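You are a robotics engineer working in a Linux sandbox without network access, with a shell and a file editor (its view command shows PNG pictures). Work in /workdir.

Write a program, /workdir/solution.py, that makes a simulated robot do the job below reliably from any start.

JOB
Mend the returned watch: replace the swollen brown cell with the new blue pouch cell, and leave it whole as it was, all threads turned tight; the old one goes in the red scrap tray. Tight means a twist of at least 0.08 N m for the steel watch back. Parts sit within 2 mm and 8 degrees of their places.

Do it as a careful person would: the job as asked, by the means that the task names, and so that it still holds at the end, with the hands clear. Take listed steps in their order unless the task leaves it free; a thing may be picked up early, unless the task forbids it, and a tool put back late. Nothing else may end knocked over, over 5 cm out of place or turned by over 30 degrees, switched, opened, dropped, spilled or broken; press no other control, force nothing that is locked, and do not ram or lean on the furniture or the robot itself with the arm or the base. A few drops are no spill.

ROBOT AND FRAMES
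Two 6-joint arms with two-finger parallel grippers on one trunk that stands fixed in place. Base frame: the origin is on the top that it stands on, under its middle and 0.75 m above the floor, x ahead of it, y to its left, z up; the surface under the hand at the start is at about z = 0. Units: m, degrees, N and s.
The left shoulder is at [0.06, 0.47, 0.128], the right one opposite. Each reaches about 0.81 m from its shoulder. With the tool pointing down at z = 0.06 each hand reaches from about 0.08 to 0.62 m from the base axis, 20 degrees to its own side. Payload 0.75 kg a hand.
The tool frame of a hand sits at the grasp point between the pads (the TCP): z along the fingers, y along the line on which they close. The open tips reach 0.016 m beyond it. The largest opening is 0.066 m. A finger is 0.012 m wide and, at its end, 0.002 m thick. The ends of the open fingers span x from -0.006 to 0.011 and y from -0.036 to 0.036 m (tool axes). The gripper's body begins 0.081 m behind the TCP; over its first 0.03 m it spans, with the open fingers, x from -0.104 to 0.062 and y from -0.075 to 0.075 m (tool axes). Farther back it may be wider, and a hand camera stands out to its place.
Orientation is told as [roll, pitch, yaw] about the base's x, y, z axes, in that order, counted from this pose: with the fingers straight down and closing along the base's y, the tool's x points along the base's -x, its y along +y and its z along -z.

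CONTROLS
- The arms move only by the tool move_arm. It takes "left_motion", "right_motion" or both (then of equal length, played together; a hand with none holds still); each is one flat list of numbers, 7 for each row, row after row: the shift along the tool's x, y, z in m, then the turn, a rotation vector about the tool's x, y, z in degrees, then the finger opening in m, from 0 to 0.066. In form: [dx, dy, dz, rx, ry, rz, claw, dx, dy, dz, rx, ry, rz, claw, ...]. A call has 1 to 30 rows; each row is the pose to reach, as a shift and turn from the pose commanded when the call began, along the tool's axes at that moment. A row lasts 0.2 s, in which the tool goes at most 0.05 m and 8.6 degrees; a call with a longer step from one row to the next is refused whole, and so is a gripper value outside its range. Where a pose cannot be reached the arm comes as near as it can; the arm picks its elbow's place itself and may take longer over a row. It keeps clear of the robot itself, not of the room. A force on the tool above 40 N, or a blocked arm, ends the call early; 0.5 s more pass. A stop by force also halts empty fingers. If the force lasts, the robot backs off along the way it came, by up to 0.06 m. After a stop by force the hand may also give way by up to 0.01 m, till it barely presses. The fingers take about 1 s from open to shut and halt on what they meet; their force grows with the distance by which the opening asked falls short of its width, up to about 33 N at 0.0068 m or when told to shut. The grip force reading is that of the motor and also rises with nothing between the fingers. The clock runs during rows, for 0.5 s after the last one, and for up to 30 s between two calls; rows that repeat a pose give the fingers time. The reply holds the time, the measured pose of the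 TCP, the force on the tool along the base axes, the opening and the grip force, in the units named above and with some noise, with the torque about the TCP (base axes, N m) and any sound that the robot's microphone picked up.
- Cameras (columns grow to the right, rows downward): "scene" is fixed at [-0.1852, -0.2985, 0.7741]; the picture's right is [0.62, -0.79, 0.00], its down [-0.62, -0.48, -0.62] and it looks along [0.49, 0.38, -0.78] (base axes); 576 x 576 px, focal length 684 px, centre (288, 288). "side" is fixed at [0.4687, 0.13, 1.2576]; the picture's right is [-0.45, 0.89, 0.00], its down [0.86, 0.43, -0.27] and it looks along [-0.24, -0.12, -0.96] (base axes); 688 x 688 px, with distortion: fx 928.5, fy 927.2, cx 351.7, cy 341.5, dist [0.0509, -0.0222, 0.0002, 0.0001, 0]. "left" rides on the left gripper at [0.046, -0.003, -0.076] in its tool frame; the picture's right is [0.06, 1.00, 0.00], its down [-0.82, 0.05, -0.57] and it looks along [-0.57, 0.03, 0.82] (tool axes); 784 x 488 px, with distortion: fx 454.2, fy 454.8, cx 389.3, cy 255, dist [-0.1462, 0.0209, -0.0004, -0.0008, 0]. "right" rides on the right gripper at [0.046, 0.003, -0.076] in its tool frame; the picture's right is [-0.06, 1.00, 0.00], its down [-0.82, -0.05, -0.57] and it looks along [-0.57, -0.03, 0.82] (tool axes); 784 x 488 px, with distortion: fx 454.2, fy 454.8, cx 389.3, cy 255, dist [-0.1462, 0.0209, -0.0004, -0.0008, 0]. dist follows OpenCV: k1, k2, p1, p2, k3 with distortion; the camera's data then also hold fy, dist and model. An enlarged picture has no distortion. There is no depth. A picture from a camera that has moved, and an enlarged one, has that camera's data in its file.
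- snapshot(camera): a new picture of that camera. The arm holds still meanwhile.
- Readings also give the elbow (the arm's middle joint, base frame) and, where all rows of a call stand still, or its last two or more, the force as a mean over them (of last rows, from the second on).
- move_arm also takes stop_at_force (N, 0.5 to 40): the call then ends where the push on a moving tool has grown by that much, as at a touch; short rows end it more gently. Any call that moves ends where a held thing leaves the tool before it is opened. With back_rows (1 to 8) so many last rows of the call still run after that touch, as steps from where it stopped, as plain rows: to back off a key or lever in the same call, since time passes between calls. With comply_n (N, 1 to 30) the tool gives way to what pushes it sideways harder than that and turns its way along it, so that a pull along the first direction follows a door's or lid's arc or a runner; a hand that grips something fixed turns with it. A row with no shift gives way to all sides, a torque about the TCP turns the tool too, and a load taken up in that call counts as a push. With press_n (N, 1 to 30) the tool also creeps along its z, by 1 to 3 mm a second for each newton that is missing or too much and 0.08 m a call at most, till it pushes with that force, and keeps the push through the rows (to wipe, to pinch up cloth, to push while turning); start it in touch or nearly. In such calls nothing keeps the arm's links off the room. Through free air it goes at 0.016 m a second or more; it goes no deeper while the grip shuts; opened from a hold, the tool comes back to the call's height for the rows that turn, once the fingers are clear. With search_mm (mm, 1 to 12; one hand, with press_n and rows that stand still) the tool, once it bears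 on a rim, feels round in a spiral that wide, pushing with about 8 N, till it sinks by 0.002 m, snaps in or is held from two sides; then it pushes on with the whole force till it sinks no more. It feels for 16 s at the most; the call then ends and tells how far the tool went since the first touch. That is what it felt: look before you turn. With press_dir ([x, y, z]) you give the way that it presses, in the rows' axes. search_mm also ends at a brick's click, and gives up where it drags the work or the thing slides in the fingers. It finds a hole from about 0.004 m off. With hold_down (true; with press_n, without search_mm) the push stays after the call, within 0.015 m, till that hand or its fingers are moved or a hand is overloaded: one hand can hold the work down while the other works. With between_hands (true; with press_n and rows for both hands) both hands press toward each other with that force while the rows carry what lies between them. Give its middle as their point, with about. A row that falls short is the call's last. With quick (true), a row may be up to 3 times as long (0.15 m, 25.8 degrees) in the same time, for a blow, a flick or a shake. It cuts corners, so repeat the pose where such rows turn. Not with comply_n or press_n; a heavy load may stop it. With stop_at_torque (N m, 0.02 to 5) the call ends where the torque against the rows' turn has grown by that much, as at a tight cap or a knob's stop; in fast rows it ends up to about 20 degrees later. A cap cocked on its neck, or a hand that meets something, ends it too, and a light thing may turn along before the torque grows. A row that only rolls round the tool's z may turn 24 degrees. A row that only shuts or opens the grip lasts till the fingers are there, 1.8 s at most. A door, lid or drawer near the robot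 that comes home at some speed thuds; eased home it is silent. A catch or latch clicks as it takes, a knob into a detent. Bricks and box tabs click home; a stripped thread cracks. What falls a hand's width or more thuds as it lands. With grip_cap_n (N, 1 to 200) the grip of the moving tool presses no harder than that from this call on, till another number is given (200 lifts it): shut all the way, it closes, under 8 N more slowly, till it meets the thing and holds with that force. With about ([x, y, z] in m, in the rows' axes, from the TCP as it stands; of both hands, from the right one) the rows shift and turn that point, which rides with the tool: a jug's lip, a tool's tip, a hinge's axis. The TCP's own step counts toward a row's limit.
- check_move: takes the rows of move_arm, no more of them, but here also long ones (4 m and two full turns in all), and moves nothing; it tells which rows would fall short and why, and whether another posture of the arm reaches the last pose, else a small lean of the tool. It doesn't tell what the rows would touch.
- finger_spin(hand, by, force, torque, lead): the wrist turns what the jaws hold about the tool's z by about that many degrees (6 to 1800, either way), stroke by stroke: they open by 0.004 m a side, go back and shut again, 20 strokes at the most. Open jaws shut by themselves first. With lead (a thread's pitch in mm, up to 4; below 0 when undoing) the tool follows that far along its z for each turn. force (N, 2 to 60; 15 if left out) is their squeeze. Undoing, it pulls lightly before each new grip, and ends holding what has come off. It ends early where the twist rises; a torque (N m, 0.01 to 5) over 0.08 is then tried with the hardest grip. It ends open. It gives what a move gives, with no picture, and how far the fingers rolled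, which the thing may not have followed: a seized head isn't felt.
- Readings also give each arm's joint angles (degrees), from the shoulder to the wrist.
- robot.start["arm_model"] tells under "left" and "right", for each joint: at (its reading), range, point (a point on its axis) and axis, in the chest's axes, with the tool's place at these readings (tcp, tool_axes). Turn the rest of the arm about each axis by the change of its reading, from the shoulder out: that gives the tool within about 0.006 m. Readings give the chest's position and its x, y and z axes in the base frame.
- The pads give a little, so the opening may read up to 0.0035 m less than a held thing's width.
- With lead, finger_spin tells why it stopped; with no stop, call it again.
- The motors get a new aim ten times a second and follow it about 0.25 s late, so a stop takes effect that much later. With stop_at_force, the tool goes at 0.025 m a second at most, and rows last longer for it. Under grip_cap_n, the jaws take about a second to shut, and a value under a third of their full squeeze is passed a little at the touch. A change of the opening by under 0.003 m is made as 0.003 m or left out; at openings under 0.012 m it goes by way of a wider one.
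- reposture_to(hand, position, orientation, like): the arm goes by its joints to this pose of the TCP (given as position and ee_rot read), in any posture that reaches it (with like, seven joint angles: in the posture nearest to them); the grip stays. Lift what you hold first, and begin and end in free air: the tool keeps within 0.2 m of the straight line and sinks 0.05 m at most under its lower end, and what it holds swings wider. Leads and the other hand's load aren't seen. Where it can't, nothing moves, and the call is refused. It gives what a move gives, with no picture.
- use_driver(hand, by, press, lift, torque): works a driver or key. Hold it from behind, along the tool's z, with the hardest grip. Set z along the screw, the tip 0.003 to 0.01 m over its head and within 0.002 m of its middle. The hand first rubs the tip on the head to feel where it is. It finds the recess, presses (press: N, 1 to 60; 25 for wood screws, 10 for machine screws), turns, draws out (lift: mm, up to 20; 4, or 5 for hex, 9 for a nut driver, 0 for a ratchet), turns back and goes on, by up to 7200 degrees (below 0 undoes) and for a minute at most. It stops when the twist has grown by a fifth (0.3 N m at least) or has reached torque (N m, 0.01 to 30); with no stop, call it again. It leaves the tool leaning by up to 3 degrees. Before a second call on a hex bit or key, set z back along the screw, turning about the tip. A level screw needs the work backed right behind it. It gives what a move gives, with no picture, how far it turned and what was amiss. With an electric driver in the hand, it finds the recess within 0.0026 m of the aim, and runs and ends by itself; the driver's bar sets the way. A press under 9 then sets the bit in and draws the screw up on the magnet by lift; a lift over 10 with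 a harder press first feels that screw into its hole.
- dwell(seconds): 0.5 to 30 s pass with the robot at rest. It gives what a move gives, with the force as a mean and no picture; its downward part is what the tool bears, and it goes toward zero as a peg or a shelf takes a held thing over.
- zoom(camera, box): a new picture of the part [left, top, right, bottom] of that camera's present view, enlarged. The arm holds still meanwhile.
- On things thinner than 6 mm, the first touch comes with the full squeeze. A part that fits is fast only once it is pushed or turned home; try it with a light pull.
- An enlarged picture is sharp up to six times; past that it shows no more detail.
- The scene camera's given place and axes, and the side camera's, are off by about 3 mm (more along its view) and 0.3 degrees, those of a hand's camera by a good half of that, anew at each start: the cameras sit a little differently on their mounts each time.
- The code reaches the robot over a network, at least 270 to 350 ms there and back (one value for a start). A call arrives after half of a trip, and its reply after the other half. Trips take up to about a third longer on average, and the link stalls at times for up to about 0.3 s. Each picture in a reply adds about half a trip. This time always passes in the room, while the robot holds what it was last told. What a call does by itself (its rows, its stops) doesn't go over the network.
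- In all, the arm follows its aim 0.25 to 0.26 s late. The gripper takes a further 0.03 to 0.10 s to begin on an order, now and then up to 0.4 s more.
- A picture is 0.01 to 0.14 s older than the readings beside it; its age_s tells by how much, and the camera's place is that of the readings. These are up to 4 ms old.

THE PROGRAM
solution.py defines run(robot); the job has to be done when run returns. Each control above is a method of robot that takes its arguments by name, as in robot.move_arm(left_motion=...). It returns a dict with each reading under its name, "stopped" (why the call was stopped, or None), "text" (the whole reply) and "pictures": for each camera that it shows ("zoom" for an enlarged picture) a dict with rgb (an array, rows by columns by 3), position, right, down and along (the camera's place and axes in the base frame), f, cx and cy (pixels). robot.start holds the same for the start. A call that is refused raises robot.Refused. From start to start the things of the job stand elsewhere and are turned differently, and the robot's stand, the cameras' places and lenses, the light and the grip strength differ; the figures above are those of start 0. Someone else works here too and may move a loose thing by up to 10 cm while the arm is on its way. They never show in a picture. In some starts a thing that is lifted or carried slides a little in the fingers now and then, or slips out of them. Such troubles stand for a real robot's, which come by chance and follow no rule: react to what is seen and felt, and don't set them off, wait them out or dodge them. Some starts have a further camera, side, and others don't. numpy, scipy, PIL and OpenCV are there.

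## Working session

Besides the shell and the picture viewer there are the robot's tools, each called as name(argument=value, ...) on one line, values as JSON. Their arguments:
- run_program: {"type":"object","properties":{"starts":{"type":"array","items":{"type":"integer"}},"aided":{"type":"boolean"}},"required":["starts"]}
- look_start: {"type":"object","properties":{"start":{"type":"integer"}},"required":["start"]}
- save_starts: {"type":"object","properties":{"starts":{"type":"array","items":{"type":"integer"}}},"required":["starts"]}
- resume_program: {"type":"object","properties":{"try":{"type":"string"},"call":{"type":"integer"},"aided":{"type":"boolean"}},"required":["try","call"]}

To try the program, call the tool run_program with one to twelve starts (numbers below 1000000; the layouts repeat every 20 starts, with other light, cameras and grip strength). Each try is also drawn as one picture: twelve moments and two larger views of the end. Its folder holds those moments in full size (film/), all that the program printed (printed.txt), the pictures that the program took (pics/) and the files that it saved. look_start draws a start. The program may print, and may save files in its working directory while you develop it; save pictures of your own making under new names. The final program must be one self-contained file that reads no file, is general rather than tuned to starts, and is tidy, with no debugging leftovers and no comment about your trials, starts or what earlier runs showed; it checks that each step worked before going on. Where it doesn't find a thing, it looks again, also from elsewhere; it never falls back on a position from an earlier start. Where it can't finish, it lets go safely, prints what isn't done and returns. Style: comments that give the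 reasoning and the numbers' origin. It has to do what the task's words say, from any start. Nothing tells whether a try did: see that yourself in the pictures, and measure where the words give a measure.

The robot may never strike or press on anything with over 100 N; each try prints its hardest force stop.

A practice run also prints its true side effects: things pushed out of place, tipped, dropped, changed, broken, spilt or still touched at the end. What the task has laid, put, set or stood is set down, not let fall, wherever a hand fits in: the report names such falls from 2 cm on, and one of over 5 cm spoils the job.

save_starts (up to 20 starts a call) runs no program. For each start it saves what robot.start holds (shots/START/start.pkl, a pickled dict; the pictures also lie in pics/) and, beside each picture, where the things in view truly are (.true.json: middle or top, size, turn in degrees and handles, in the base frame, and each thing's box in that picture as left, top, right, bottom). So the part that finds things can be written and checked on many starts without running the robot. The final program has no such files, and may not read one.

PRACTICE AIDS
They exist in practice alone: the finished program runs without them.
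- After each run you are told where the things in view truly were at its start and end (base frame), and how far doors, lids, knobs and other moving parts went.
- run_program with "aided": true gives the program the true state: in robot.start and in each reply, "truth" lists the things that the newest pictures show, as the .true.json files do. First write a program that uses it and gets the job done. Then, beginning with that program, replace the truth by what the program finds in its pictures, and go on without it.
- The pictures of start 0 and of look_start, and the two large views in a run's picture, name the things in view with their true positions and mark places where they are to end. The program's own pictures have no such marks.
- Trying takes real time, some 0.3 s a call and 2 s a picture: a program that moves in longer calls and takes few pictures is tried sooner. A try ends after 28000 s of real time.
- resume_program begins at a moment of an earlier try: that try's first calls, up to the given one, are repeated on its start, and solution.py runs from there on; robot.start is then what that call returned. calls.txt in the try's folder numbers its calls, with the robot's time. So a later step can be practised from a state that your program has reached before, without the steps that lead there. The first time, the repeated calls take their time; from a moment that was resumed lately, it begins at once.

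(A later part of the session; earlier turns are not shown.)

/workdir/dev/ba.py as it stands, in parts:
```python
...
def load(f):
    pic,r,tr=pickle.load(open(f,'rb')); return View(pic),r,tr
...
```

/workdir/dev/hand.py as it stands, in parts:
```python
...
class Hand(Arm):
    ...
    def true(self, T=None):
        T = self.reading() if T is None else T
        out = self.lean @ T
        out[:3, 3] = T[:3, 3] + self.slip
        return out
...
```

```bash
cd /workdir; ls; ls dev runs runs/010_start14; wc -l dev/*.py; cat solution.py
```

```text
dev
pics
runs
shots
solution.py
start0
v
dev:
__pycache__
an1.py
an2.py
an3.py
an4.py
arm.py
ba.py
hand.py
kin.py
lib0.py
models.py
mont.py
ortho.py
plot.py
t1.py
t2.py
t3.py
t4.py
t4b.py
t5.py
vis.py

runs:
002_start7
003_start10
004_start0
004_start10
004_start7
005_start0
005_start10
005_start7
006_start10
007_start14
008_start3
008_start8
009_start14
010_start14

runs/010_start14:
001_cal.pkl
002_look.pkl
003_look.pkl
004_look.pkl
005_look.pkl
006_look.pkl
007_look.pkl
008_look.pkl
009_look.pkl
010_look.pkl
011_look.pkl
012_look.pkl
013_look.pkl
014_look.pkl
calls.txt
film
film.png
open_scene.pkl
open_side.pkl
pics
printed.txt
solution.py
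   22 dev/an1.py
   25 dev/an2.py
   14 dev/an3.py
   10 dev/an4.py
  128 dev/arm.py
   35 dev/ba.py
   86 dev/hand.py
   23 dev/kin.py
   56 dev/lib0.py
   34 dev/models.py
   18 dev/mont.py
   15 dev/ortho.py
   23 dev/plot.py
   30 dev/t1.py
   24 dev/t2.py
   27 dev/t3.py
   29 dev/t4.py
   32 dev/t4b.py
   29 dev/t5.py
  224 dev/vis.py
  884 total
import sys,pickle; sys.path.insert(0,'/workdir/dev')
from hand import *
def run(robot):
    link=Link(robot); R=Hand(link,'right'); L=Hand(link,'left')
    W=truth(robot.start,'case'); w=W[:2,3]
    L.travel(flat(250,330,220)@DOWN)
    R.travel(flat(*w,110)@DOWN); R.calibrate()
    R.look(holder(),W,75,True)
    R.travel(flat(*w,62,-30)@DOWN,50); R.go(flat(*w,56,-30)@DOWN); R.look(holder(),W,70)
    for i in range(8):
        R.go(flat(*w,41,-30)@DOWN,tol=(.6,.6,1,1,1,3))
        R.grip(0,grip_cap_n=20)
        roll(R,120)
        v,_=R.look(holder(back=False),W,60); disc_at(R,v,W)
        q=R.joints(); dq=R.chain.inverse(flat(0,0,3)@R.reading(),q)-q; band=R.band.copy()
        R.shift(dq); R.show('pull'); 
        v,_=R.look(holder(back=False),W,60); T=disc_at(R,v,W)
        print(tr(link.last,'back'))
        if R.true()[2,3]>42.8 and T[2,3]>35.5: break
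        R.band=band
        R.grip(58); roll(R,-120)
    R.travel(flat(*w,70,90)@DOWN,20); R.look(holder(back=False),W,60)
    rest_=truth(robot.start,'rest'); p=apply(rest_,[56,22,0])
    R.travel(flat(*p[:2],70,90)@DOWN,80); R.show()
    side_zoom(link,[*w,20],58,'open_side');side_zoom(link,[*w,20],48,'open_scene','scene')
    for t in link.last['truth']: print(t)
```

```bash
cd /workdir; cat dev/vis.py dev/models.py
```

```text
import cv2
import numpy as np
from scipy.ndimage import gaussian_filter1d
from scipy.spatial.transform import Rotation

def pose(xyz=(0, 0, 0), turn=(0, 0, 0)):
    T = np.eye(4)
    T[:3, :3] = Rotation.from_rotvec(turn, degrees=True).as_matrix()
    T[:3, 3] = xyz
    return T
def flat(x=0.0, y=0.0, z=0.0, yaw=0.0):
    return pose((x, y, z), (0, 0, yaw))
def inv(T):
    return np.linalg.inv(T)
def apply(T, P):
    return np.asarray(P, float) @ T[:3, :3].T + T[:3, 3]
def turn_of(T):
    return Rotation.from_matrix(T[:3, :3]).as_rotvec(degrees=True)
def yaw_of(T):
    return np.degrees(np.arctan2(T[1, 0], T[0, 0]))
def tilt_of(T):
    return np.degrees(np.arccos(np.clip(T[2, 2], -1, 1)))

class View:
    def __init__(self, pic):
        self.rgb = pic['rgb']
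        self.h, self.w = self.rgb.shape[:2]
        self.f = np.array([pic['f'], pic.get('fy', pic['f'])])
        self.c = np.array([pic['cx'], pic['cy']]) - 0.5
        self.dist = np.asarray(pic.get('dist', np.zeros(5)), float)
        self.T = np.eye(4)
        self.T[:3, :3] = Rotation.from_matrix(np.c_[pic['right'], pic['down'], pic['along']]).as_matrix()
        self.T[:3, 3] = 1e3 * np.asarray(pic['position'])
        self.planes = {}
    def pixels(self, P):
        z = np.maximum(P[..., 2], 5.0)
        x, y = P[..., 0] / z, P[..., 1] / z
        k1, k2, p1, p2 = self.dist[:4]
        r2 = np.minimum(x * x + y * y, 3.0)
        g = 1 + k1 * r2 + k2 * r2 * r2
        return np.stack([x * g + 2 * p1 * x * y + p2 * (r2 + 2 * x * x),
                         y * g + 2 * p2 * x * y + p1 * (r2 + 2 * y * y)], -1) * self.f + self.c
    def rays(self, uv):
        K = np.array([[self.f[0], 0, self.c[0]], [0, self.f[1], self.c[1]], [0, 0, 1]])
        xy = cv2.undistortPoints(np.asarray(uv, float).reshape(-1, 1, 2), K, self.dist).reshape(-1, 2)
        return np.c_[xy, np.ones(len(xy))]
    def plane(self, name):
        if name not in self.planes:
            im = cv2.GaussianBlur(self.rgb.astype(np.float32), (0, 0), 0.7)
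            r, g, b = im[..., 0], im[..., 1], im[..., 2]
            s = r + g + b + 30
            self.planes[name] = {'light': lambda: s / 3, 'warm': lambda: 4 * (r - b) / s,
                                 'red': lambda: 4 * (r - g) / s, 'yellow': lambda: 4 * (g - b) / s}[name]()
        return self.planes[name]

def circle(r, x=0.0, y=0.0, n=None):
    n = n or int(np.clip(4 * r, 20, 120))
    a = 2 * np.pi * (np.arange(n) + 0.5) / n
    N = np.c_[np.cos(a), np.sin(a)]
    return N * r + (x, y), N
def oblong(lx, ly, x=0.0, y=0.0, n=None):
    P, N = [], []
    for k, (along, across) in enumerate(((ly, lx), (lx, ly))):
        m = n[k] if n else int(np.clip(along / 1.2, 4, 40))
        for sign in (1, -1):
            t = np.linspace(-1, 1, m) * (along / 2 - min(0.7, along / 5))
            side = np.c_[np.full(m, sign * across / 2), t]
            P.append(side[:, ::-1] if k else side)
            N.append(np.tile((0, sign) if k else (sign, 0), (m, 1)))
    return np.vstack(P) + (x, y), np.vstack(N).astype(float)

ALWAYS, FAR, NEAR = 0, 1, -1
PLANES = ['light', 'warm', 'red', 'yellow']
class Model:
    def __init__(self):
        self.rows = np.zeros((0, 14))
        self.solids = []
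        self.n = 0
    def edge(self, outline, z, plane, sign, side=ALWAYS):
        P, N = outline
        n = len(P)
        rest = np.tile([0, PLANES.index(plane), sign, side, len(self.solids), self.n], (n, 1))
        self.n += 1
        self.rows = np.vstack([self.rows, np.c_[P, np.full(n, z), N, rest, -N[:, 1], N[:, 0], np.zeros(n)]])
        return self
    def line(self, a, b, outward, n, plane, sign):
        a, b = np.array(a, float), np.array(b, float)
        P = a + np.linspace(0.08, 0.92, n)[:, None] * (b - a)
        rest = np.r_[outward, PLANES.index(plane), sign, ALWAYS, len(self.solids), self.n, (b - a) / np.linalg.norm(b - a)]
        self.n += 1
        self.rows = np.vstack([self.rows, np.c_[P, np.tile(rest, (n, 1))]])
        return self
    def solid(self, outline, z0, z1):
        P = outline[0] + 0.3 * outline[1]
        self.solids.append(np.vstack([np.c_[P, np.full(len(P), z)] for z in (z0, z1)]))
        return self
    def prism(self, outline, z0, z1, plane, sign, foot=True):
        self.solid(outline, z0, z1).edge(outline, z1, plane, sign, FAR)
        return self.edge(outline, z0, plane, sign, NEAR) if foot else self

def hull_mask(view, clouds, grow=0, labels=False):
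    mask = np.zeros((view.h, view.w), np.uint8)
    for k, P in enumerate(clouds):
        hull = cv2.convexHull(np.clip(view.pixels(P), -2e4, 2e4).round().astype(np.int32))
        cv2.fillConvexPoly(mask, hull, k + 1 if labels else 1)
    return cv2.dilate(mask, np.ones((2 * grow + 1,) * 2, np.uint8)) if grow else mask

def seen_edges(view, model, X, hidden):
    """X: object in camera"""
    rows = model.rows
    P, N = rows[:, :3], rows[:, 3:6]
    facing = ((inv(X)[:3, 3] - P) * N).sum(1)
    keep = rows[:, 8] * facing <= 0
    Pc = apply(X, P)
    uv = view.pixels(Pc)
    keep &= (uv > 4).all(1) & (uv < (view.w - 5, view.h - 5)).all(1) & (Pc[:, 2] > 20)
    col, row = np.clip(uv.round().astype(int), 0, (view.w - 1, view.h - 1)).T
    cover = hull_mask(view, [apply(X, s) for s in model.solids], 2, True)
    keep &= cover[row, col] <= rows[:, 9]
    if hidden is not None:
        keep &= hidden[row, col] == 0
    rows, uv = rows[keep], uv[keep]
    P, N = rows[:, :3], rows[:, 3:6]
    t = view.pixels(apply(X, P + 0.1 * rows[:, 11:14])) - uv
    n = np.c_[t[:, 1], -t[:, 0]] / (np.linalg.norm(t, axis=1, keepdims=True) + 1e-9)
    n *= np.sign(((view.pixels(apply(X, P + 0.1 * N)) - uv) * n).sum(1, keepdims=True))
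    return rows, uv, n, np.flatnonzero(keep)

def find_edges(view, rows, uv, n, reach):
    s = np.arange(-reach - 3, reach + 3.01, 0.5)
    t = np.c_[-n[:, 1], n[:, 0]]
    slope = np.zeros((len(rows), len(s)))
    for k in np.unique(rows[:, 6]).astype(int):
        m = rows[:, 6] == k
        profile = 0
        for side in (-1.5, 0, 1.5):
            xy = ((uv[m] + side * t[m])[:, None] + s[:, None] * n[m][:, None]).astype(np.float32)
            profile = profile + cv2.remap(view.plane(PLANES[k]), xy[..., 0], xy[..., 1], cv2.INTER_LINEAR, borderMode=cv2.BORDER_REPLICATE) / 3
        g = -2 * gaussian_filter1d(profile, 1.6, axis=1, order=1, mode='nearest')
        if k == 0:
            g /= gaussian_filter1d(profile, 12, axis=1, mode='nearest') + 10
        slope[m] = g
    slope = np.where(rows[:, 7:8] == 0, np.abs(slope), slope * rows[:, 7:8])
    peak = np.zeros_like(slope, bool)
    peak[:, 5:-5] = (slope[:, 5:-5] >= slope[:, 4:-6]) & (slope[:, 5:-5] > slope[:, 6:-4])
    score = np.where(peak, np.sqrt(np.maximum(slope, 0)) * np.exp(-0.5 * (s / reach) ** 2), 0)
    i = np.clip(score.argmax(1), 1, len(s) - 2)
    j = np.arange(len(rows))
    a, b, c = slope[j, i - 1], slope[j, i], slope[j, i + 1]
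    shift = s[i] + 0.25 * np.clip((a - c) / np.minimum(a - 2 * b + c, -1e-9), -1, 1)
    return shift, np.where(score[j, i] > 0, b, 0)

class Fit:
    def __init__(self, X, share=0.0, count=0, spread=None):
        self.X, self.share, self.count, self.spread = X, share, count, spread

def refine(view, model, X0, sigma, hidden=None, reaches=(12, 8, 5, 3, 2.5), start=None):
    X = X0 if start is None else start
    sigma = np.asarray(sigma, float)
    for reach in reaches:
        rows, uv, n, idx = seen_edges(view, model, X, hidden)
        if len(rows) < 8:
            return Fit(X, spread=sigma)
        shift, strength = find_edges(view, rows, uv, n, reach)
        goal = uv + shift[:, None] * n
        trust = np.clip((strength - 0.015) / 0.04, 0, 1)
        P = rows[:, :3]
        for scale in (reach / 2, reach / 4, reach / 6 + 0.2):
            now = view.pixels(apply(X, P))
            J = np.stack([((view.pixels(apply(X @ pose(d[:3], d[3:]), P)) - now) * n).sum(1) / 0.01 for d in 0.01 * np.eye(6)], 1)
            res = ((goal - now) * n).sum(1)
            w = trust / (1 + (res / scale) ** 2) ** 2 / 4
            D = inv(X0) @ X
            H = J.T @ (J * w[:, None]) + np.diag(sigma ** -2)
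            step = np.linalg.solve(H, J.T @ (w * res) - np.r_[D[:3, 3], turn_of(D)] / sigma ** 2)
            X = X @ pose(step[:3], step[3:])
    res = ((goal - view.pixels(apply(X, P))) * n).sum(1)
    good = (np.abs(res) < 1.5) & (trust > 0.3)
    fit = Fit(X, good.mean(), good.sum(), np.sqrt(np.diag(np.linalg.inv(H))))
    fit.dbg = (rows, goal, n, good, res, trust, idx)
    return fit

def search(view, model, X, hidden, reach, turns=(0,), depths=(0,), coarse=4):
    """shift over the picture; returns best X"""
    grads = {}
    for k in np.unique(model.rows[:, 6]).astype(int):
        im = view.plane(PLANES[k])
        im = cv2.resize(np.log(im) if k == 0 else im, None, fx=1 / coarse, fy=1 / coarse, interpolation=cv2.INTER_AREA)
        im = cv2.GaussianBlur(im, (0, 0), 0.8)
        g = np.stack([cv2.Sobel(im, cv2.CV_32F, 1, 0), cv2.Sobel(im, cv2.CV_32F, 0, 1)], -1) / 8
        g /= np.linalg.norm(g, axis=2, keepdims=True) + 0.04
        if hidden is not None:
            g[cv2.resize(hidden, g.shape[1::-1], interpolation=cv2.INTER_NEAREST) > 0] = 0
        r = int(reach / coarse) + 1
        grads[k] = np.pad(g, ((r, r + 1), (r, r + 1), (0, 0)))
    best = (-np.inf, X)
    for turn in turns:
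        for depth in depths:
            Y = X @ flat(yaw=turn)
            Y[:3, 3] *= 1 + depth / np.linalg.norm(Y[:3, 3])
            rows, uv, n, _ = seen_edges(view, model, Y, None)
            if len(rows) < 8:
                continue
            total = np.zeros((2 * r + 1, 2 * r + 1), np.float32)
            for row, (u, v), d in zip(rows, (uv / coarse).astype(int), n.astype(np.float32)):
                e = grads[int(row[6])][v:v + 2 * r + 1, u:u + 2 * r + 1] @ d
                total += np.maximum(-row[7] * e, 0) ** 2 if row[7] else 0.7 * e * e
            v, u = np.unravel_index(total.argmax(), total.shape)
            score = total[v, u] / (len(rows) + 10)
            if score > best[0]:
                mid = uv.mean(0)
                a, b = view.rays([mid, mid + coarse * np.array([u - r, v - r])])
                Y[:3, 3] += (b - a) * apply(Y, rows[:, :3]).mean(0)[2]
                best = (score, Y)
    return best[1]

def draw(view, fit, sc=1, im=None, gain=1.0):
    if im is None:
        im = cv2.resize(np.clip(view.rgb*gain,0,255).astype(np.uint8), None, fx=sc, fy=sc, interpolation=cv2.INTER_CUBIC)
    if hasattr(fit, 'dbg'):
        rows, goal, n, good = fit.dbg[:4]
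        for u, g in zip(view.pixels(apply(fit.X, rows[:, :3])), good):
            cv2.circle(im, tuple((((u + 0.5) * sc - 0.5) * 16).astype(int)), 16, (0, 255, 0) if g else (255, 0, 255), -1, cv2.LINE_AA, 4)
    return im
from vis import *
HP=dict(tabx=61.95,taby=11.93,tab0=2.2,tab1=2.5,R=41.85,b0=0.3,b1=7.15,pr=2.84,px=21.5,py=18.05,p0=14.1,p1=18.4,dr=13.43,dz=32.6,sr=33,sz=14.2)
def holder(p=HP,back=True):
    m=Model()
    for s in (1,-1):
        o=oblong(p['tabx']-36,p['taby']*2,s*(p['tabx']+36)/2,n=(18,20))
        m.solid(o,0,3).edge(o,p['tab1'],'warm',-1,FAR).edge(o,p['tab0'],'warm',-1,NEAR)
    m.solid(circle(41.5),0,9).edge(circle(p['R'],n=120),p['b1'],'warm',-1,FAR).edge(circle(p['R'],n=120),p['b0'],'warm',-1,NEAR)
    m.solid(circle(33),10,14).edge(circle(p['sr'],n=100),p['sz'],'light',0)
    for sx in (1,-1):
        for sy in (1,-1): m.prism(circle(p['pr'],sx*p['px'],sy*p['py'],n=20),p['p0'],p['p1'],'light',1)
    if back: m.solid(circle(23),19,32).edge(circle(p['dr'],n=54),p['dz'],'light',-1)
    return m
def rest():
    m=Model()
    m.prism(oblong(170,90,n=(30,50)),1.1,3.5,'warm',-1)
    for i in (-1,0,1):
        for j in (-1,1): m.prism(oblong(36.1,12.2,i*56,j*22,n=(6,16)),4.6,12,'warm',1)
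    return m
def fingers(w):
    m=Model()
    for s in (1,-1):
        y=w/2-0.1
        m.line((7.3,s*y,16.1),(-1.7,s*y,16.2),(0,-s,1),14,'light',-1)
        m.line((-1.7,s*y,16.2),(-12.55,s*(y+3.0),-14),(-1,-s,0),20,'light',-1)
        m.line((8.17,s*(y+2.2),16),(14.16,s*(y+15.24),-14),(1,0,1),20,'light',-1)
    return m
def finger_hulls(w):
    out=[]
    for s in (1,-1):
        y=w/2
        out.append(np.array([(8.5,s*y,16.3),(-2,s*y,16.3),(8.5,s*(y+2.4),16.3),(20,s*(y+27),-40),(-29,s*(y+7),-60),(-29,s*(y+60),-60),(15,s*(y+60),-55)]))
        out.append(np.array([(27,s*(y+4),-45),(27,s*(y+40),-45),(-20,s*(y+40),-60),(-20,s*(y+4),-60),(36,s*(y+3),-65),(36,s*(y+40),-65)]))
    return out
```

```bash
cd /workdir; cat dev/arm.py dev/hand.py dev/mont.py
```

```text
from vis import *
DOWN = pose(turn=(0, 180, 0))
JOINTS = [0, 1, 3, 4, 5, 6]

def between(A, B, s):
    T = pose(turn=s * turn_of(B @ inv(A))) @ A
    T[:3, 3] = A[:3, 3] + s * (B[:3, 3] - A[:3, 3])
    return T
def gap(A, B):
    """from A to B"""
    return np.r_[B[:3, 3] - A[:3, 3], turn_of(B @ inv(A))]

class Chain:
    def __init__(self, model, chest):
        self.q0 = np.array(model['at'])[JOINTS]
        self.points = 1e3 * (np.array(model['point'])[JOINTS] + chest)
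        axes = np.array(model['axis'])[JOINTS]
        self.axes = axes / np.linalg.norm(axes, axis=1, keepdims=True)
        self.tool = pose(1e3 * (np.array(model['tcp']) + chest))
        self.tool[:3, :3] = Rotation.from_matrix(np.array(model['tool_axes']).T).as_matrix()
    def forward(self, q):
        turns = Rotation.from_rotvec(self.axes * (q - self.q0)[:, None], degrees=True).as_matrix()
        T, points, axes = np.eye(4), [], []
        for R, p, a in zip(turns, self.points, self.axes):
            points.append(apply(T, p))
            axes.append(T[:3, :3] @ a)
            T = T @ np.block([[R, (p - R @ p)[:, None]], [np.zeros((1, 3)), 1]])
        T = T @ self.tool
        return T, np.vstack([np.radians(np.cross(axes, T[:3, 3] - np.array(points))).T, np.array(axes).T])
    def inverse(self, T, q):
        q = np.array(q, float)
        for _ in range(40):
            now, J = self.forward(q)
            e = gap(now, T)
            if np.abs(e).max() < 1e-3:
                break
            d = np.linalg.solve(J.T @ J + 1e-4 * np.eye(6), J.T @ e)
            q += d * min(1, 20 / np.abs(d).max())
        return q

class Arm:
    def __init__(self, link, side):
        self.link, self.side = link, side
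        start = link.robot.start
        self.chain = Chain(start['arm_model'][side], start['chest position'])
        self.aim = self.reading()
        self.claw = 66.0
        self.band = np.array([[0, .2], [-.6, 1.15], [-.15, .55], [.3, .15], [0, .15], [0, .2]])
        self.doubt = np.array([np.diag([.4, d / 5]) ** 2 for d in self.band[:, 1]])
        self.log = []
    def value(self, name):
        return self.link.last[self.side + '_' + name]
    def reading(self):
        T = pose(1e3 * np.array(self.value('position')))
        T[:3, :3] = Rotation.from_euler('xyz', self.value('ee_rot'), degrees=True).as_matrix() @ DOWN[:3, :3]
        return T
    def joints(self):
        return self.chain.inverse(self.reading(), np.array(self.value('joint angles'))[JOINTS])
    def send(self, aims, claw=None, **options):
        if claw is not None:
            self.claw = claw
        rows = []
        for T in aims:
            D = inv(self.aim) @ T
            rows += [*(D[:3, 3] / 1e3), *turn_of(D), self.claw / 1e3]
        reply = self.link.call('move_arm', **{self.side + '_motion': [float(v) for v in rows]}, **options)
        self.aim = pose(aims[-1][:3, 3], turn_of(aims[-1]))
        return reply
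    def learn(self, before, way):
        q = self.joints()
        lead = self.chain.inverse(self.aim, q) - q
        for j in range(6):
            centre, half = self.band[j]
            self.doubt[j, 0, 0] += 0.04 ** 2 + (0.01 * np.abs(q - before).max()) ** 2
            moved = q[j] - before[j]
            side = np.sign(lead[j] - centre)
            if way[j] * moved > 0.2 + 0.1 * half:
                side = way[j]
            elif abs(lead[j] - centre) < half:
                continue
            h = np.array([1, side])
            gain = self.doubt[j] @ h / (h @ self.doubt[j] @ h + 0.15 ** 2)
            self.band[j] += gain * (lead[j] - h @ self.band[j])
            self.doubt[j] -= np.outer(gain, h @ self.doubt[j])
        return q, lead
    def shift(self, dq, speed=15.0, hold=2, tag='', **options):
        q = self.joints()
        way = np.where(np.abs(dq) > 0.03, np.sign(dq), 0)
        lead = self.band[:, 0] + way * self.band[:, 1]
        e = gap(self.chain.forward(q)[0], self.chain.forward(q + dq)[0])
        n = int(max(1, np.ceil(np.linalg.norm(e[:3]) / (0.2 * speed)), np.ceil(np.linalg.norm(e[3:]) / 6)))
        aims = [self.chain.forward(q + lead + dq * s)[0] for s in np.linspace(0 if n > 1 else 1, 1, n + (n > 1))]
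        self.send(aims + aims[-1:] * hold, **options)
        q1, l1 = self.learn(q, way)
        self.log.append((tag, q, dq, lead, q1, l1, self.band.copy()))
    def plan(self, goal, tol):
        q = self.joints()
        now, J = self.chain.forward(q)
        e = gap(now, goal)
        if np.linalg.norm(e[:3]) > 6 or np.linalg.norm(e[3:]) > 3:
            return self.chain.inverse(goal, q) - q
        best = None
        for still in ((), (1,), (2,), (1, 2)):
            free = [j for j in range(6) if j not in still]
            A = J[:, free] / tol[:, None]
            dq = np.zeros(6)
            dq[free] = np.linalg.lstsq(A, e / tol, rcond=None)[0]
            cost = (((e - J @ dq) / tol) ** 2).sum() + 0.5 * (1 not in still) + 0.2 * (2 not in still)
            if best is None or cost < best[0]:
                best = (cost, dq)
        return best[1]
    def settle(self, goal, tol=(0.3, 0.3, 0.6, 1.0, 1.0, 0.7), tries=10, speed=15.0, tag=''):
        tol = np.array(tol)
        for k in range(tries):
            e = gap(self.reading(), goal)
            if (np.abs(e) <= tol).all():
                break
            self.shift(self.plan(goal, tol), speed, tag=tag + str(k))
        return k, gap(self.reading(), goal)

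class Link:
    def __init__(self, robot):
        self.robot, self.last = robot, robot.start
    def call(self, name, **args):
        reply = getattr(self.robot, name)(**args)
        if 'clock' in reply:
            self.last = reply
        return reply
from arm import *; from models import *
import pickle
np.set_printoptions(precision=2,suppress=True,linewidth=170)
class Hand(Arm):
    def __init__(self, link, side):
        super().__init__(link, side)
        self.full = View(link.robot.start['pictures'][side])
        self.told_mount = inv(self.reading()) @ self.full.T
        self.mount = self.told_mount
        self.slip, self.lean = np.zeros(3), np.eye(4)
    def true(self, T=None):
        T = self.reading() if T is None else T
        out = self.lean @ T
        out[:3, 3] = T[:3, 3] + self.slip
        return out
    def as_read(self, T):
        out = inv(self.lean) @ T
        out[:3, 3] = T[:3, 3] - self.slip
        return out
    def opening(self): return 1e3*self.value('grip_width')
    def picture(self, points=None, name=None):
        if points is None:
            reply = self.link.call('snapshot', camera=self.side)
        else:
            uv = self.full.pixels(apply(inv(self.true() @ self.mount), points))
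            size = np.array([self.full.w, self.full.h])
            lo, hi = np.clip(uv.min(0), 0, size), np.clip(uv.max(0), 0, size)
            span = size * np.clip(((hi - lo) / size).max(), 0.2, 1)
            lo = np.clip((lo + hi - span) / 2, 0, size - span)
            reply = self.link.call('zoom', camera=self.side, box=[int(v) for v in (*lo, *(lo + span))])
        pic = next(iter(reply['pictures'].values()))
        view = View(pic)
        view.read = view.T @ inv(self.told_mount)
        view.hidden = hull_mask(view, [apply(inv(self.mount), h) for h in finger_hulls(self.opening())], 3)
        self.link.n = getattr(self.link,'n',0)+1
        pickle.dump((pic,{**{k:v for k,v in self.link.last.items() if k!='pictures'},'cam':self.true(view.read)@self.mount,'mount':self.mount,'told':self.told_mount,'side':self.side},reply.get('truth')),open('%03d_%s.pkl'%(self.link.n,name),'wb'))
        return view
    def calibrate(self, view=None):
        view = view or self.picture(apply(self.true(),[(20,50,16),(20,-50,16),(-15,45,-15),(-15,-45,-15)]),'cal')
        m = fingers(66); X0 = inv(self.told_mount)
        fit = refine(view, m, X0, [2,2,2,.17,.17,.17], start=search(view, m, X0, None, 35, depths=(-3,0,3), coarse=2))
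        self.mount = inv(fit.X)
        print('mount', fit.share, (self.told_mount@fit.X)[:3,3])
    def look(self, model, W, radius, first=False, name='look', fixed=True):
        view = self.picture(apply(W,np.c_[circle(radius)[0],np.full(len(circle(radius)[0]),10)]), name)
        X = inv(self.true(view.read) @ self.mount) @ W
        if first: X = search(view, model, X, view.hidden, 130, (-4,0,4), (-8,0,8))
        fit = refine(view, model, X, [10]*3+[4]*3 if first else [3]*3+[1]*3, view.hidden)
        if not fixed:
            E = self.true(view.read) @ self.mount @ fit.X
            W = flat(*E[:2,3],0,yaw_of(E))
        T = W @ inv(fit.X) @ inv(self.mount)
        print(name,'share %.2f'%fit.share,fit.count,'change',gap(self.true(view.read),T))
        if fit.share>0.5:
            self.slip = T[:3,3]-view.read[:3,3]; self.lean = pose(turn=turn_of(T @ inv(view.read)))
        return view, W
    def travel(self, T, speed=150, **kw):
        q=self.joints(); self.shift(self.chain.inverse(self.as_read(T),q)-q, speed, **kw)
    def go(self, T, **kw):
        k,e=self.settle(self.as_read(T), **kw); print(' go',T[:3,3],k,e)
    def grip(self, w, **kw):
        q=self.joints(); A=self.chain.forward(q+self.band[:,0])[0]
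        self.send([A]); self.send([A],claw=w,**kw); self.show('grip')
    def rebase(self):
        self.aim=self.chain.forward(self.joints()+self.band[:,0])[0]; self.doubt[:,0,0]=0.7**2
    def show(self,tag=''):
        T=self.true(); print(tag,'t',self.link.last['clock'],T[:3,3],turn_of(T@inv(DOWN)),'F',self.value('contact_force'),self.value('ft_torque'),'w',self.opening(),self.value('grasp_force'),self.link.last['stopped'])
def truth(r,name):
    for t in r['truth']:
        if name in t['name'] and 'centre' in t: return flat(t['centre'][0]*1e3,t['centre'][1]*1e3,0,t['yaw'])
def extra(r):
    return ' | '.join(l for l in r['text'].split('\n') if not l.startswith(('left_','right_','chest','clock')))
def side_zoom(link,P,half,name,cam='side'):
    v=View(link.robot.start['pictures'][cam]) if not hasattr(link,'views') else link.views[cam]
    u=v.pixels(apply(inv(v.T),[P]))[0]; r=link.call('zoom',camera=cam,box=[int(x) for x in (*(u-half),*(u+half))])
    pickle.dump((r['pictures']['zoom'],{},r.get('truth')),open(name+'.pkl','wb'))
def disc(): return Model().edge(circle(13.43,n=60),0,'light',-1)
def disc_at(h,view,W,z=32.6):
    C=h.true(view.read)@h.mount
    X0=inv(C)@W@flat(0,0,z)
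    fit=refine(view,disc(),X0,[5,5,5,3,3,.01],view.hidden,start=search(view,disc(),X0,view.hidden,60))
    T=inv(W)@C@fit.X
    print('   disc',round(fit.share,2),T[:3,3],turn_of(T)[:2]); return T
def roll(h,deg,step=20,**kw):
    n=int(np.ceil(abs(deg)/step)); r=h.send([h.aim@flat(yaw=-deg*(i+1)/n) for i in range(n)]+[h.aim@flat(yaw=-deg)],**kw); h.show('roll'); return r
def tr(r,name): return [(t['name'],t['centre'],t['size'],t['yaw'],t['tilt'],t['foot_top_z']) for t in r['truth'] if name in t['name'] and 'centre' in t]
import sys,pickle
from PIL import Image, ImageDraw
import numpy as np
def load(f):
    if f.endswith('.pkl'):
        o=pickle.load(open(f,'rb')); return Image.fromarray(o[0]['rgb'])
    return Image.open(f).convert('RGB')
def mont(fs,out='/workdir/v/a.png',cols=2,sc=1):
    ims=[load(f) if isinstance(f,str) else Image.fromarray(f) for f in fs]
    w=int(max(i.width for i in ims)*sc); h=int(max(i.height for i in ims)*sc)
    M=Image.new('RGB',(w*cols,h*((len(ims)+cols-1)//cols)))
    for k,i in enumerate(ims):
        i=i.resize((int(i.width*sc),int(i.height*sc)),Image.LANCZOS)
        if isinstance(fs[k],str): ImageDraw.Draw(i).text((3,3),'/'.join(fs[k].split('/')[-3:]),fill=(255,255,0))
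        M.paste(i,(w*(k%cols),h*(k//cols)))
    M.save(out)
if __name__=='__main__':
    mont(sys.argv[3:],cols=int(sys.argv[1]),sc=float(sys.argv[2]))
```

```bash
cd /workdir; grep -n "disc\|back" runs/010_start14/printed.txt | cut -c1-170 | head -40; python3 dev/mont.py 2 1 runs/010_start14/open_side.pkl runs/010_start14/open_scene.pkl runs/010_start14/004_look.pkl runs/010_start14/014_look.pkl
```

```text
9:   disc 1.0 [ 0.1   0.04 33.01] [-0.12 -0.15]
12:   disc 1.0 [ 0.11  0.02 33.04] [-0.03 -0.14]
13:[('steel watch back', [0.27, -0.02, 0.026], [0.046, 0.046, 0.013], 30.0, 0, [0.02, 0.033])]
20:   disc 1.0 [ 0.07 -0.03 33.34] [ 0.1  -0.18]
23:   disc 1.0 [ 0.13 -0.02 33.36] [ 0.04 -0.09]
24:[('steel watch back', [0.27, -0.02, 0.027], [0.046, 0.046, 0.013], 149.0, 0, [0.02, 0.033])]
31:   disc 1.0 [ 0.1  -0.01 33.64] [ 0.06 -0.17]
34:   disc 1.0 [ 0.11  0.01 33.69] [ 0.01 -0.11]
35:[('steel watch back', [0.27, -0.02, 0.027], [0.046, 0.046, 0.013], -91.0, 0, [0.02, 0.034])]
42:   disc 1.0 [ 0.12  0.01 33.96] [ 0.02 -0.1 ]
45:   disc 1.0 [ 0.13  0.01 34.02] [-0.02 -0.07]
46:[('steel watch back', [0.27, -0.02, 0.027], [0.046, 0.046, 0.013], 29.0, 0, [0.021, 0.034])]
53:   disc 1.0 [-0.32  0.01 34.23] [ 0.28 -0.11]
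56:   disc 1.0 [-0.76  0.82 39.34] [ 0.43 -0.07]
57:[('steel watch back', [0.271, -0.019, 0.032], [0.046, 0.046, 0.013], 148.0, 1, [0.026, 0.039])]
63:{'name': 'steel watch back', 'centre': [0.162, -0.294, 0.059], 'size': [0.046, 0.046, 0.013], 'yaw': 148.0, 'tilt': 2, 'foot_top_z': [0.052, 0.067]}
```

View /workdir/v/a.png

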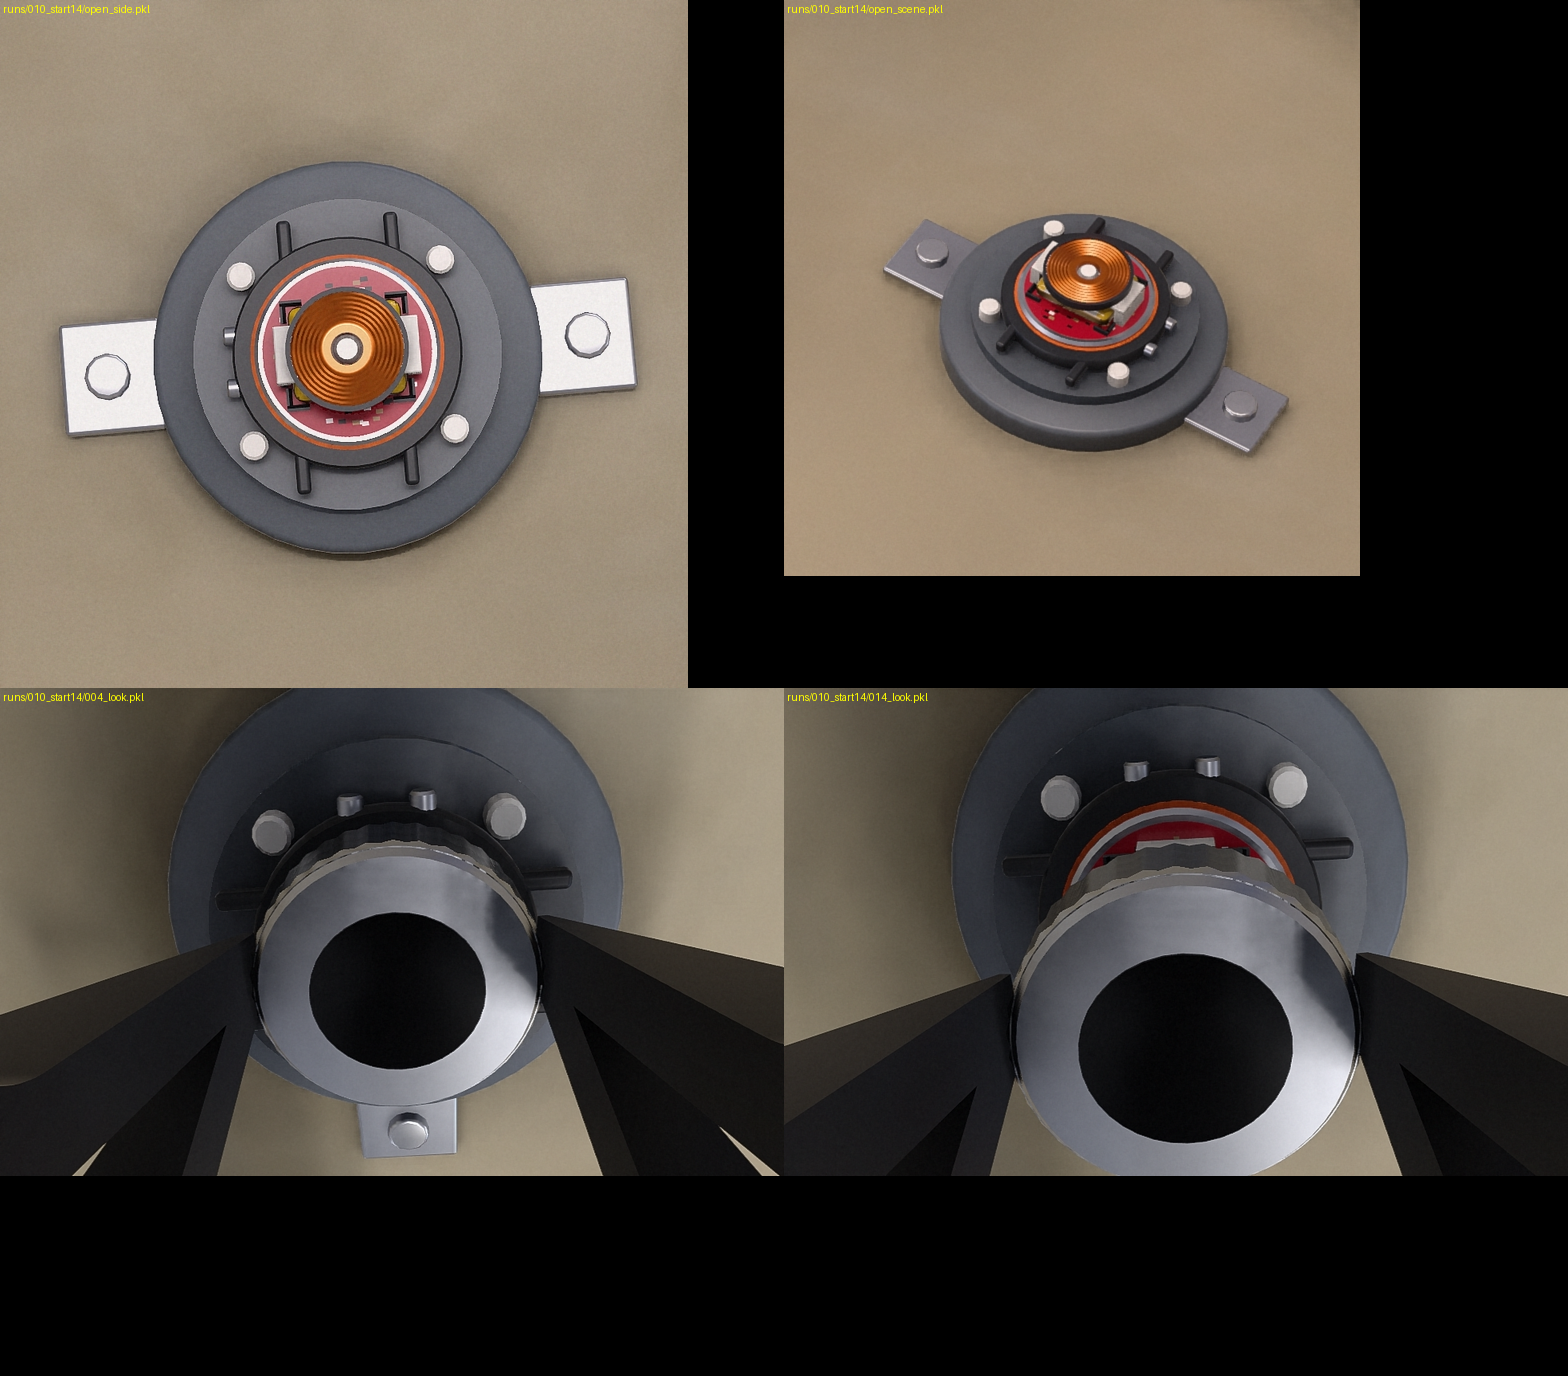

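```bash
cd /workdir; tail -12 runs/010_start14/printed.txt | cut -c1-250; tail -5 runs/010_start14/calls.txt | cut -c1-200; python3 - <<'E'
import json
print(json.dumps(json.load(open('shots/14/pics/000_scene.true.json')))[:2500])
E
```

```text
   disc 1.0 [-0.76  0.82 39.34] [ 0.43 -0.07]
[('steel watch back', [0.271, -0.019, 0.032], [0.046, 0.046, 0.013], 148.0, 1, [0.026, 0.039])]
look share 0.42 125 change [-0.42 -0.29  0.62  0.27 -0.03  0.23]
 t 96.6 [ 162.9  -295.88   73.76] [ 0.55 -1.61 90.16] F [4.0, 9.9, 0.6] [-0.27, 0.22, -0.07] w 44.8 16.4 None
{'name': 'blue pouch cell', 'centre': [0.134, -0.18, 0.015], 'size': [0.024, 0.02, 0.005], 'yaw': -98.0, 'tilt': 0, 'foot_top_z': [0.012, 0.017]}
{'name': 'round watch case', 'centre': [0.27, -0.02, 0.019], 'size': [0.049, 0.058, 0.009], 'yaw': -90.0, 'tilt': 0, 'foot_top_z': [0.014, 0.023]}
{'name': 'white cell clip', 'centre': [0.27, -0.02, 0.026], 'size': [0.031, 0.012, 0.009], 'yaw': -90.0, 'tilt': 0, 'foot_top_z': [0.021, 0.03]}
{'name': 'steel watch back', 'centre': [0.162, -0.294, 0.059], 'size': [0.046, 0.046, 0.013], 'yaw': 148.0, 'tilt': 2, 'foot_top_z': [0.052, 0.067]}
{'name': 'red scrap tray', 'top': [0.2, 0.158, 0.004], 'size': [0.11, 0.08], 'yaw': -68.0}
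{'name': 'small blue parts rest', 'centre': [0.149, -0.238, 0.006], 'size': [0.17, 0.09, 0.012], 'yaw': -98.0, 'tilt': 0, 'foot_top_z': [0.0, 0.012]}
{'name': 'red scrap tray', 'centre': [0.2, 0.158, 0.013], 'size': [0.14, 0.11, 0.026], 'yaw': -68.0, 'tilt': 0, 'foot_top_z': [0.0, 0.026]}
{'name': 'repair leaflet', 'centre': [0.517, -0.111, 0.133], 'size': [0.42, 0.193, 0.265], 'yaw': -101.0, 'tilt': 0, 'foot_top_z': [0.0, 0.265]}
60 90.7 s move_arm
61 91.1 s zoom
62 96.6 s move_arm
63 97.0 s zoom
64 97.5 s zoom
{"time_s": 0.0, "things": [{"name": "blue pouch cell", "centre": [0.134, -0.18, 0.015], "size": [0.024, 0.02, 0.005], "yaw": -98.0, "tilt": 0, "foot_top_z": [0.012, 0.017], "box": [373, 397, 393, 416]}, {"name": "round watch case", "centre": [0.27, -0.02, 0.019], "size": [0.049, 0.058, 0.009], "yaw": -90.0, "tilt": 0, "foot_top_z": [0.014, 0.023], "box": [322, 294, 352, 316]}, {"name": "steel watch back", "centre": [0.27, -0.02, 0.026], "size": [0.046, 0.046, 0.013], "yaw": -90.0, "tilt": 0, "foot_top_z": [0.019, 0.033], "box": [324, 287, 351, 311]}, {"name": "red scrap tray", "top": [0.2, 0.158, 0.004], "size": [0.11, 0.08], "yaw": -68.0}, {"name": "red scrap tray", "centre": [0.2, 0.158, 0.013], "size": [0.14, 0.11, 0.026], "yaw": -68.0, "tilt": 0, "foot_top_z": [0.0, 0.026], "box": [186, 256, 274, 314]}, {"name": "repair leaflet", "centre": [0.517, -0.111, 0.133], "size": [0.42, 0.193, 0.265], "yaw": -101.0, "tilt": 0, "foot_top_z": [0.0, 0.265], "box": [329, 67, 576, 336]}, {"name": "small blue parts rest", "centre": [0.149, -0.238, 0.006], "size": [0.17, 0.09, 0.012], "yaw": -98.0, "tilt": 0, "foot_top_z": [0.0, 0.012], "box": [358, 371, 488, 482]}]}
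```

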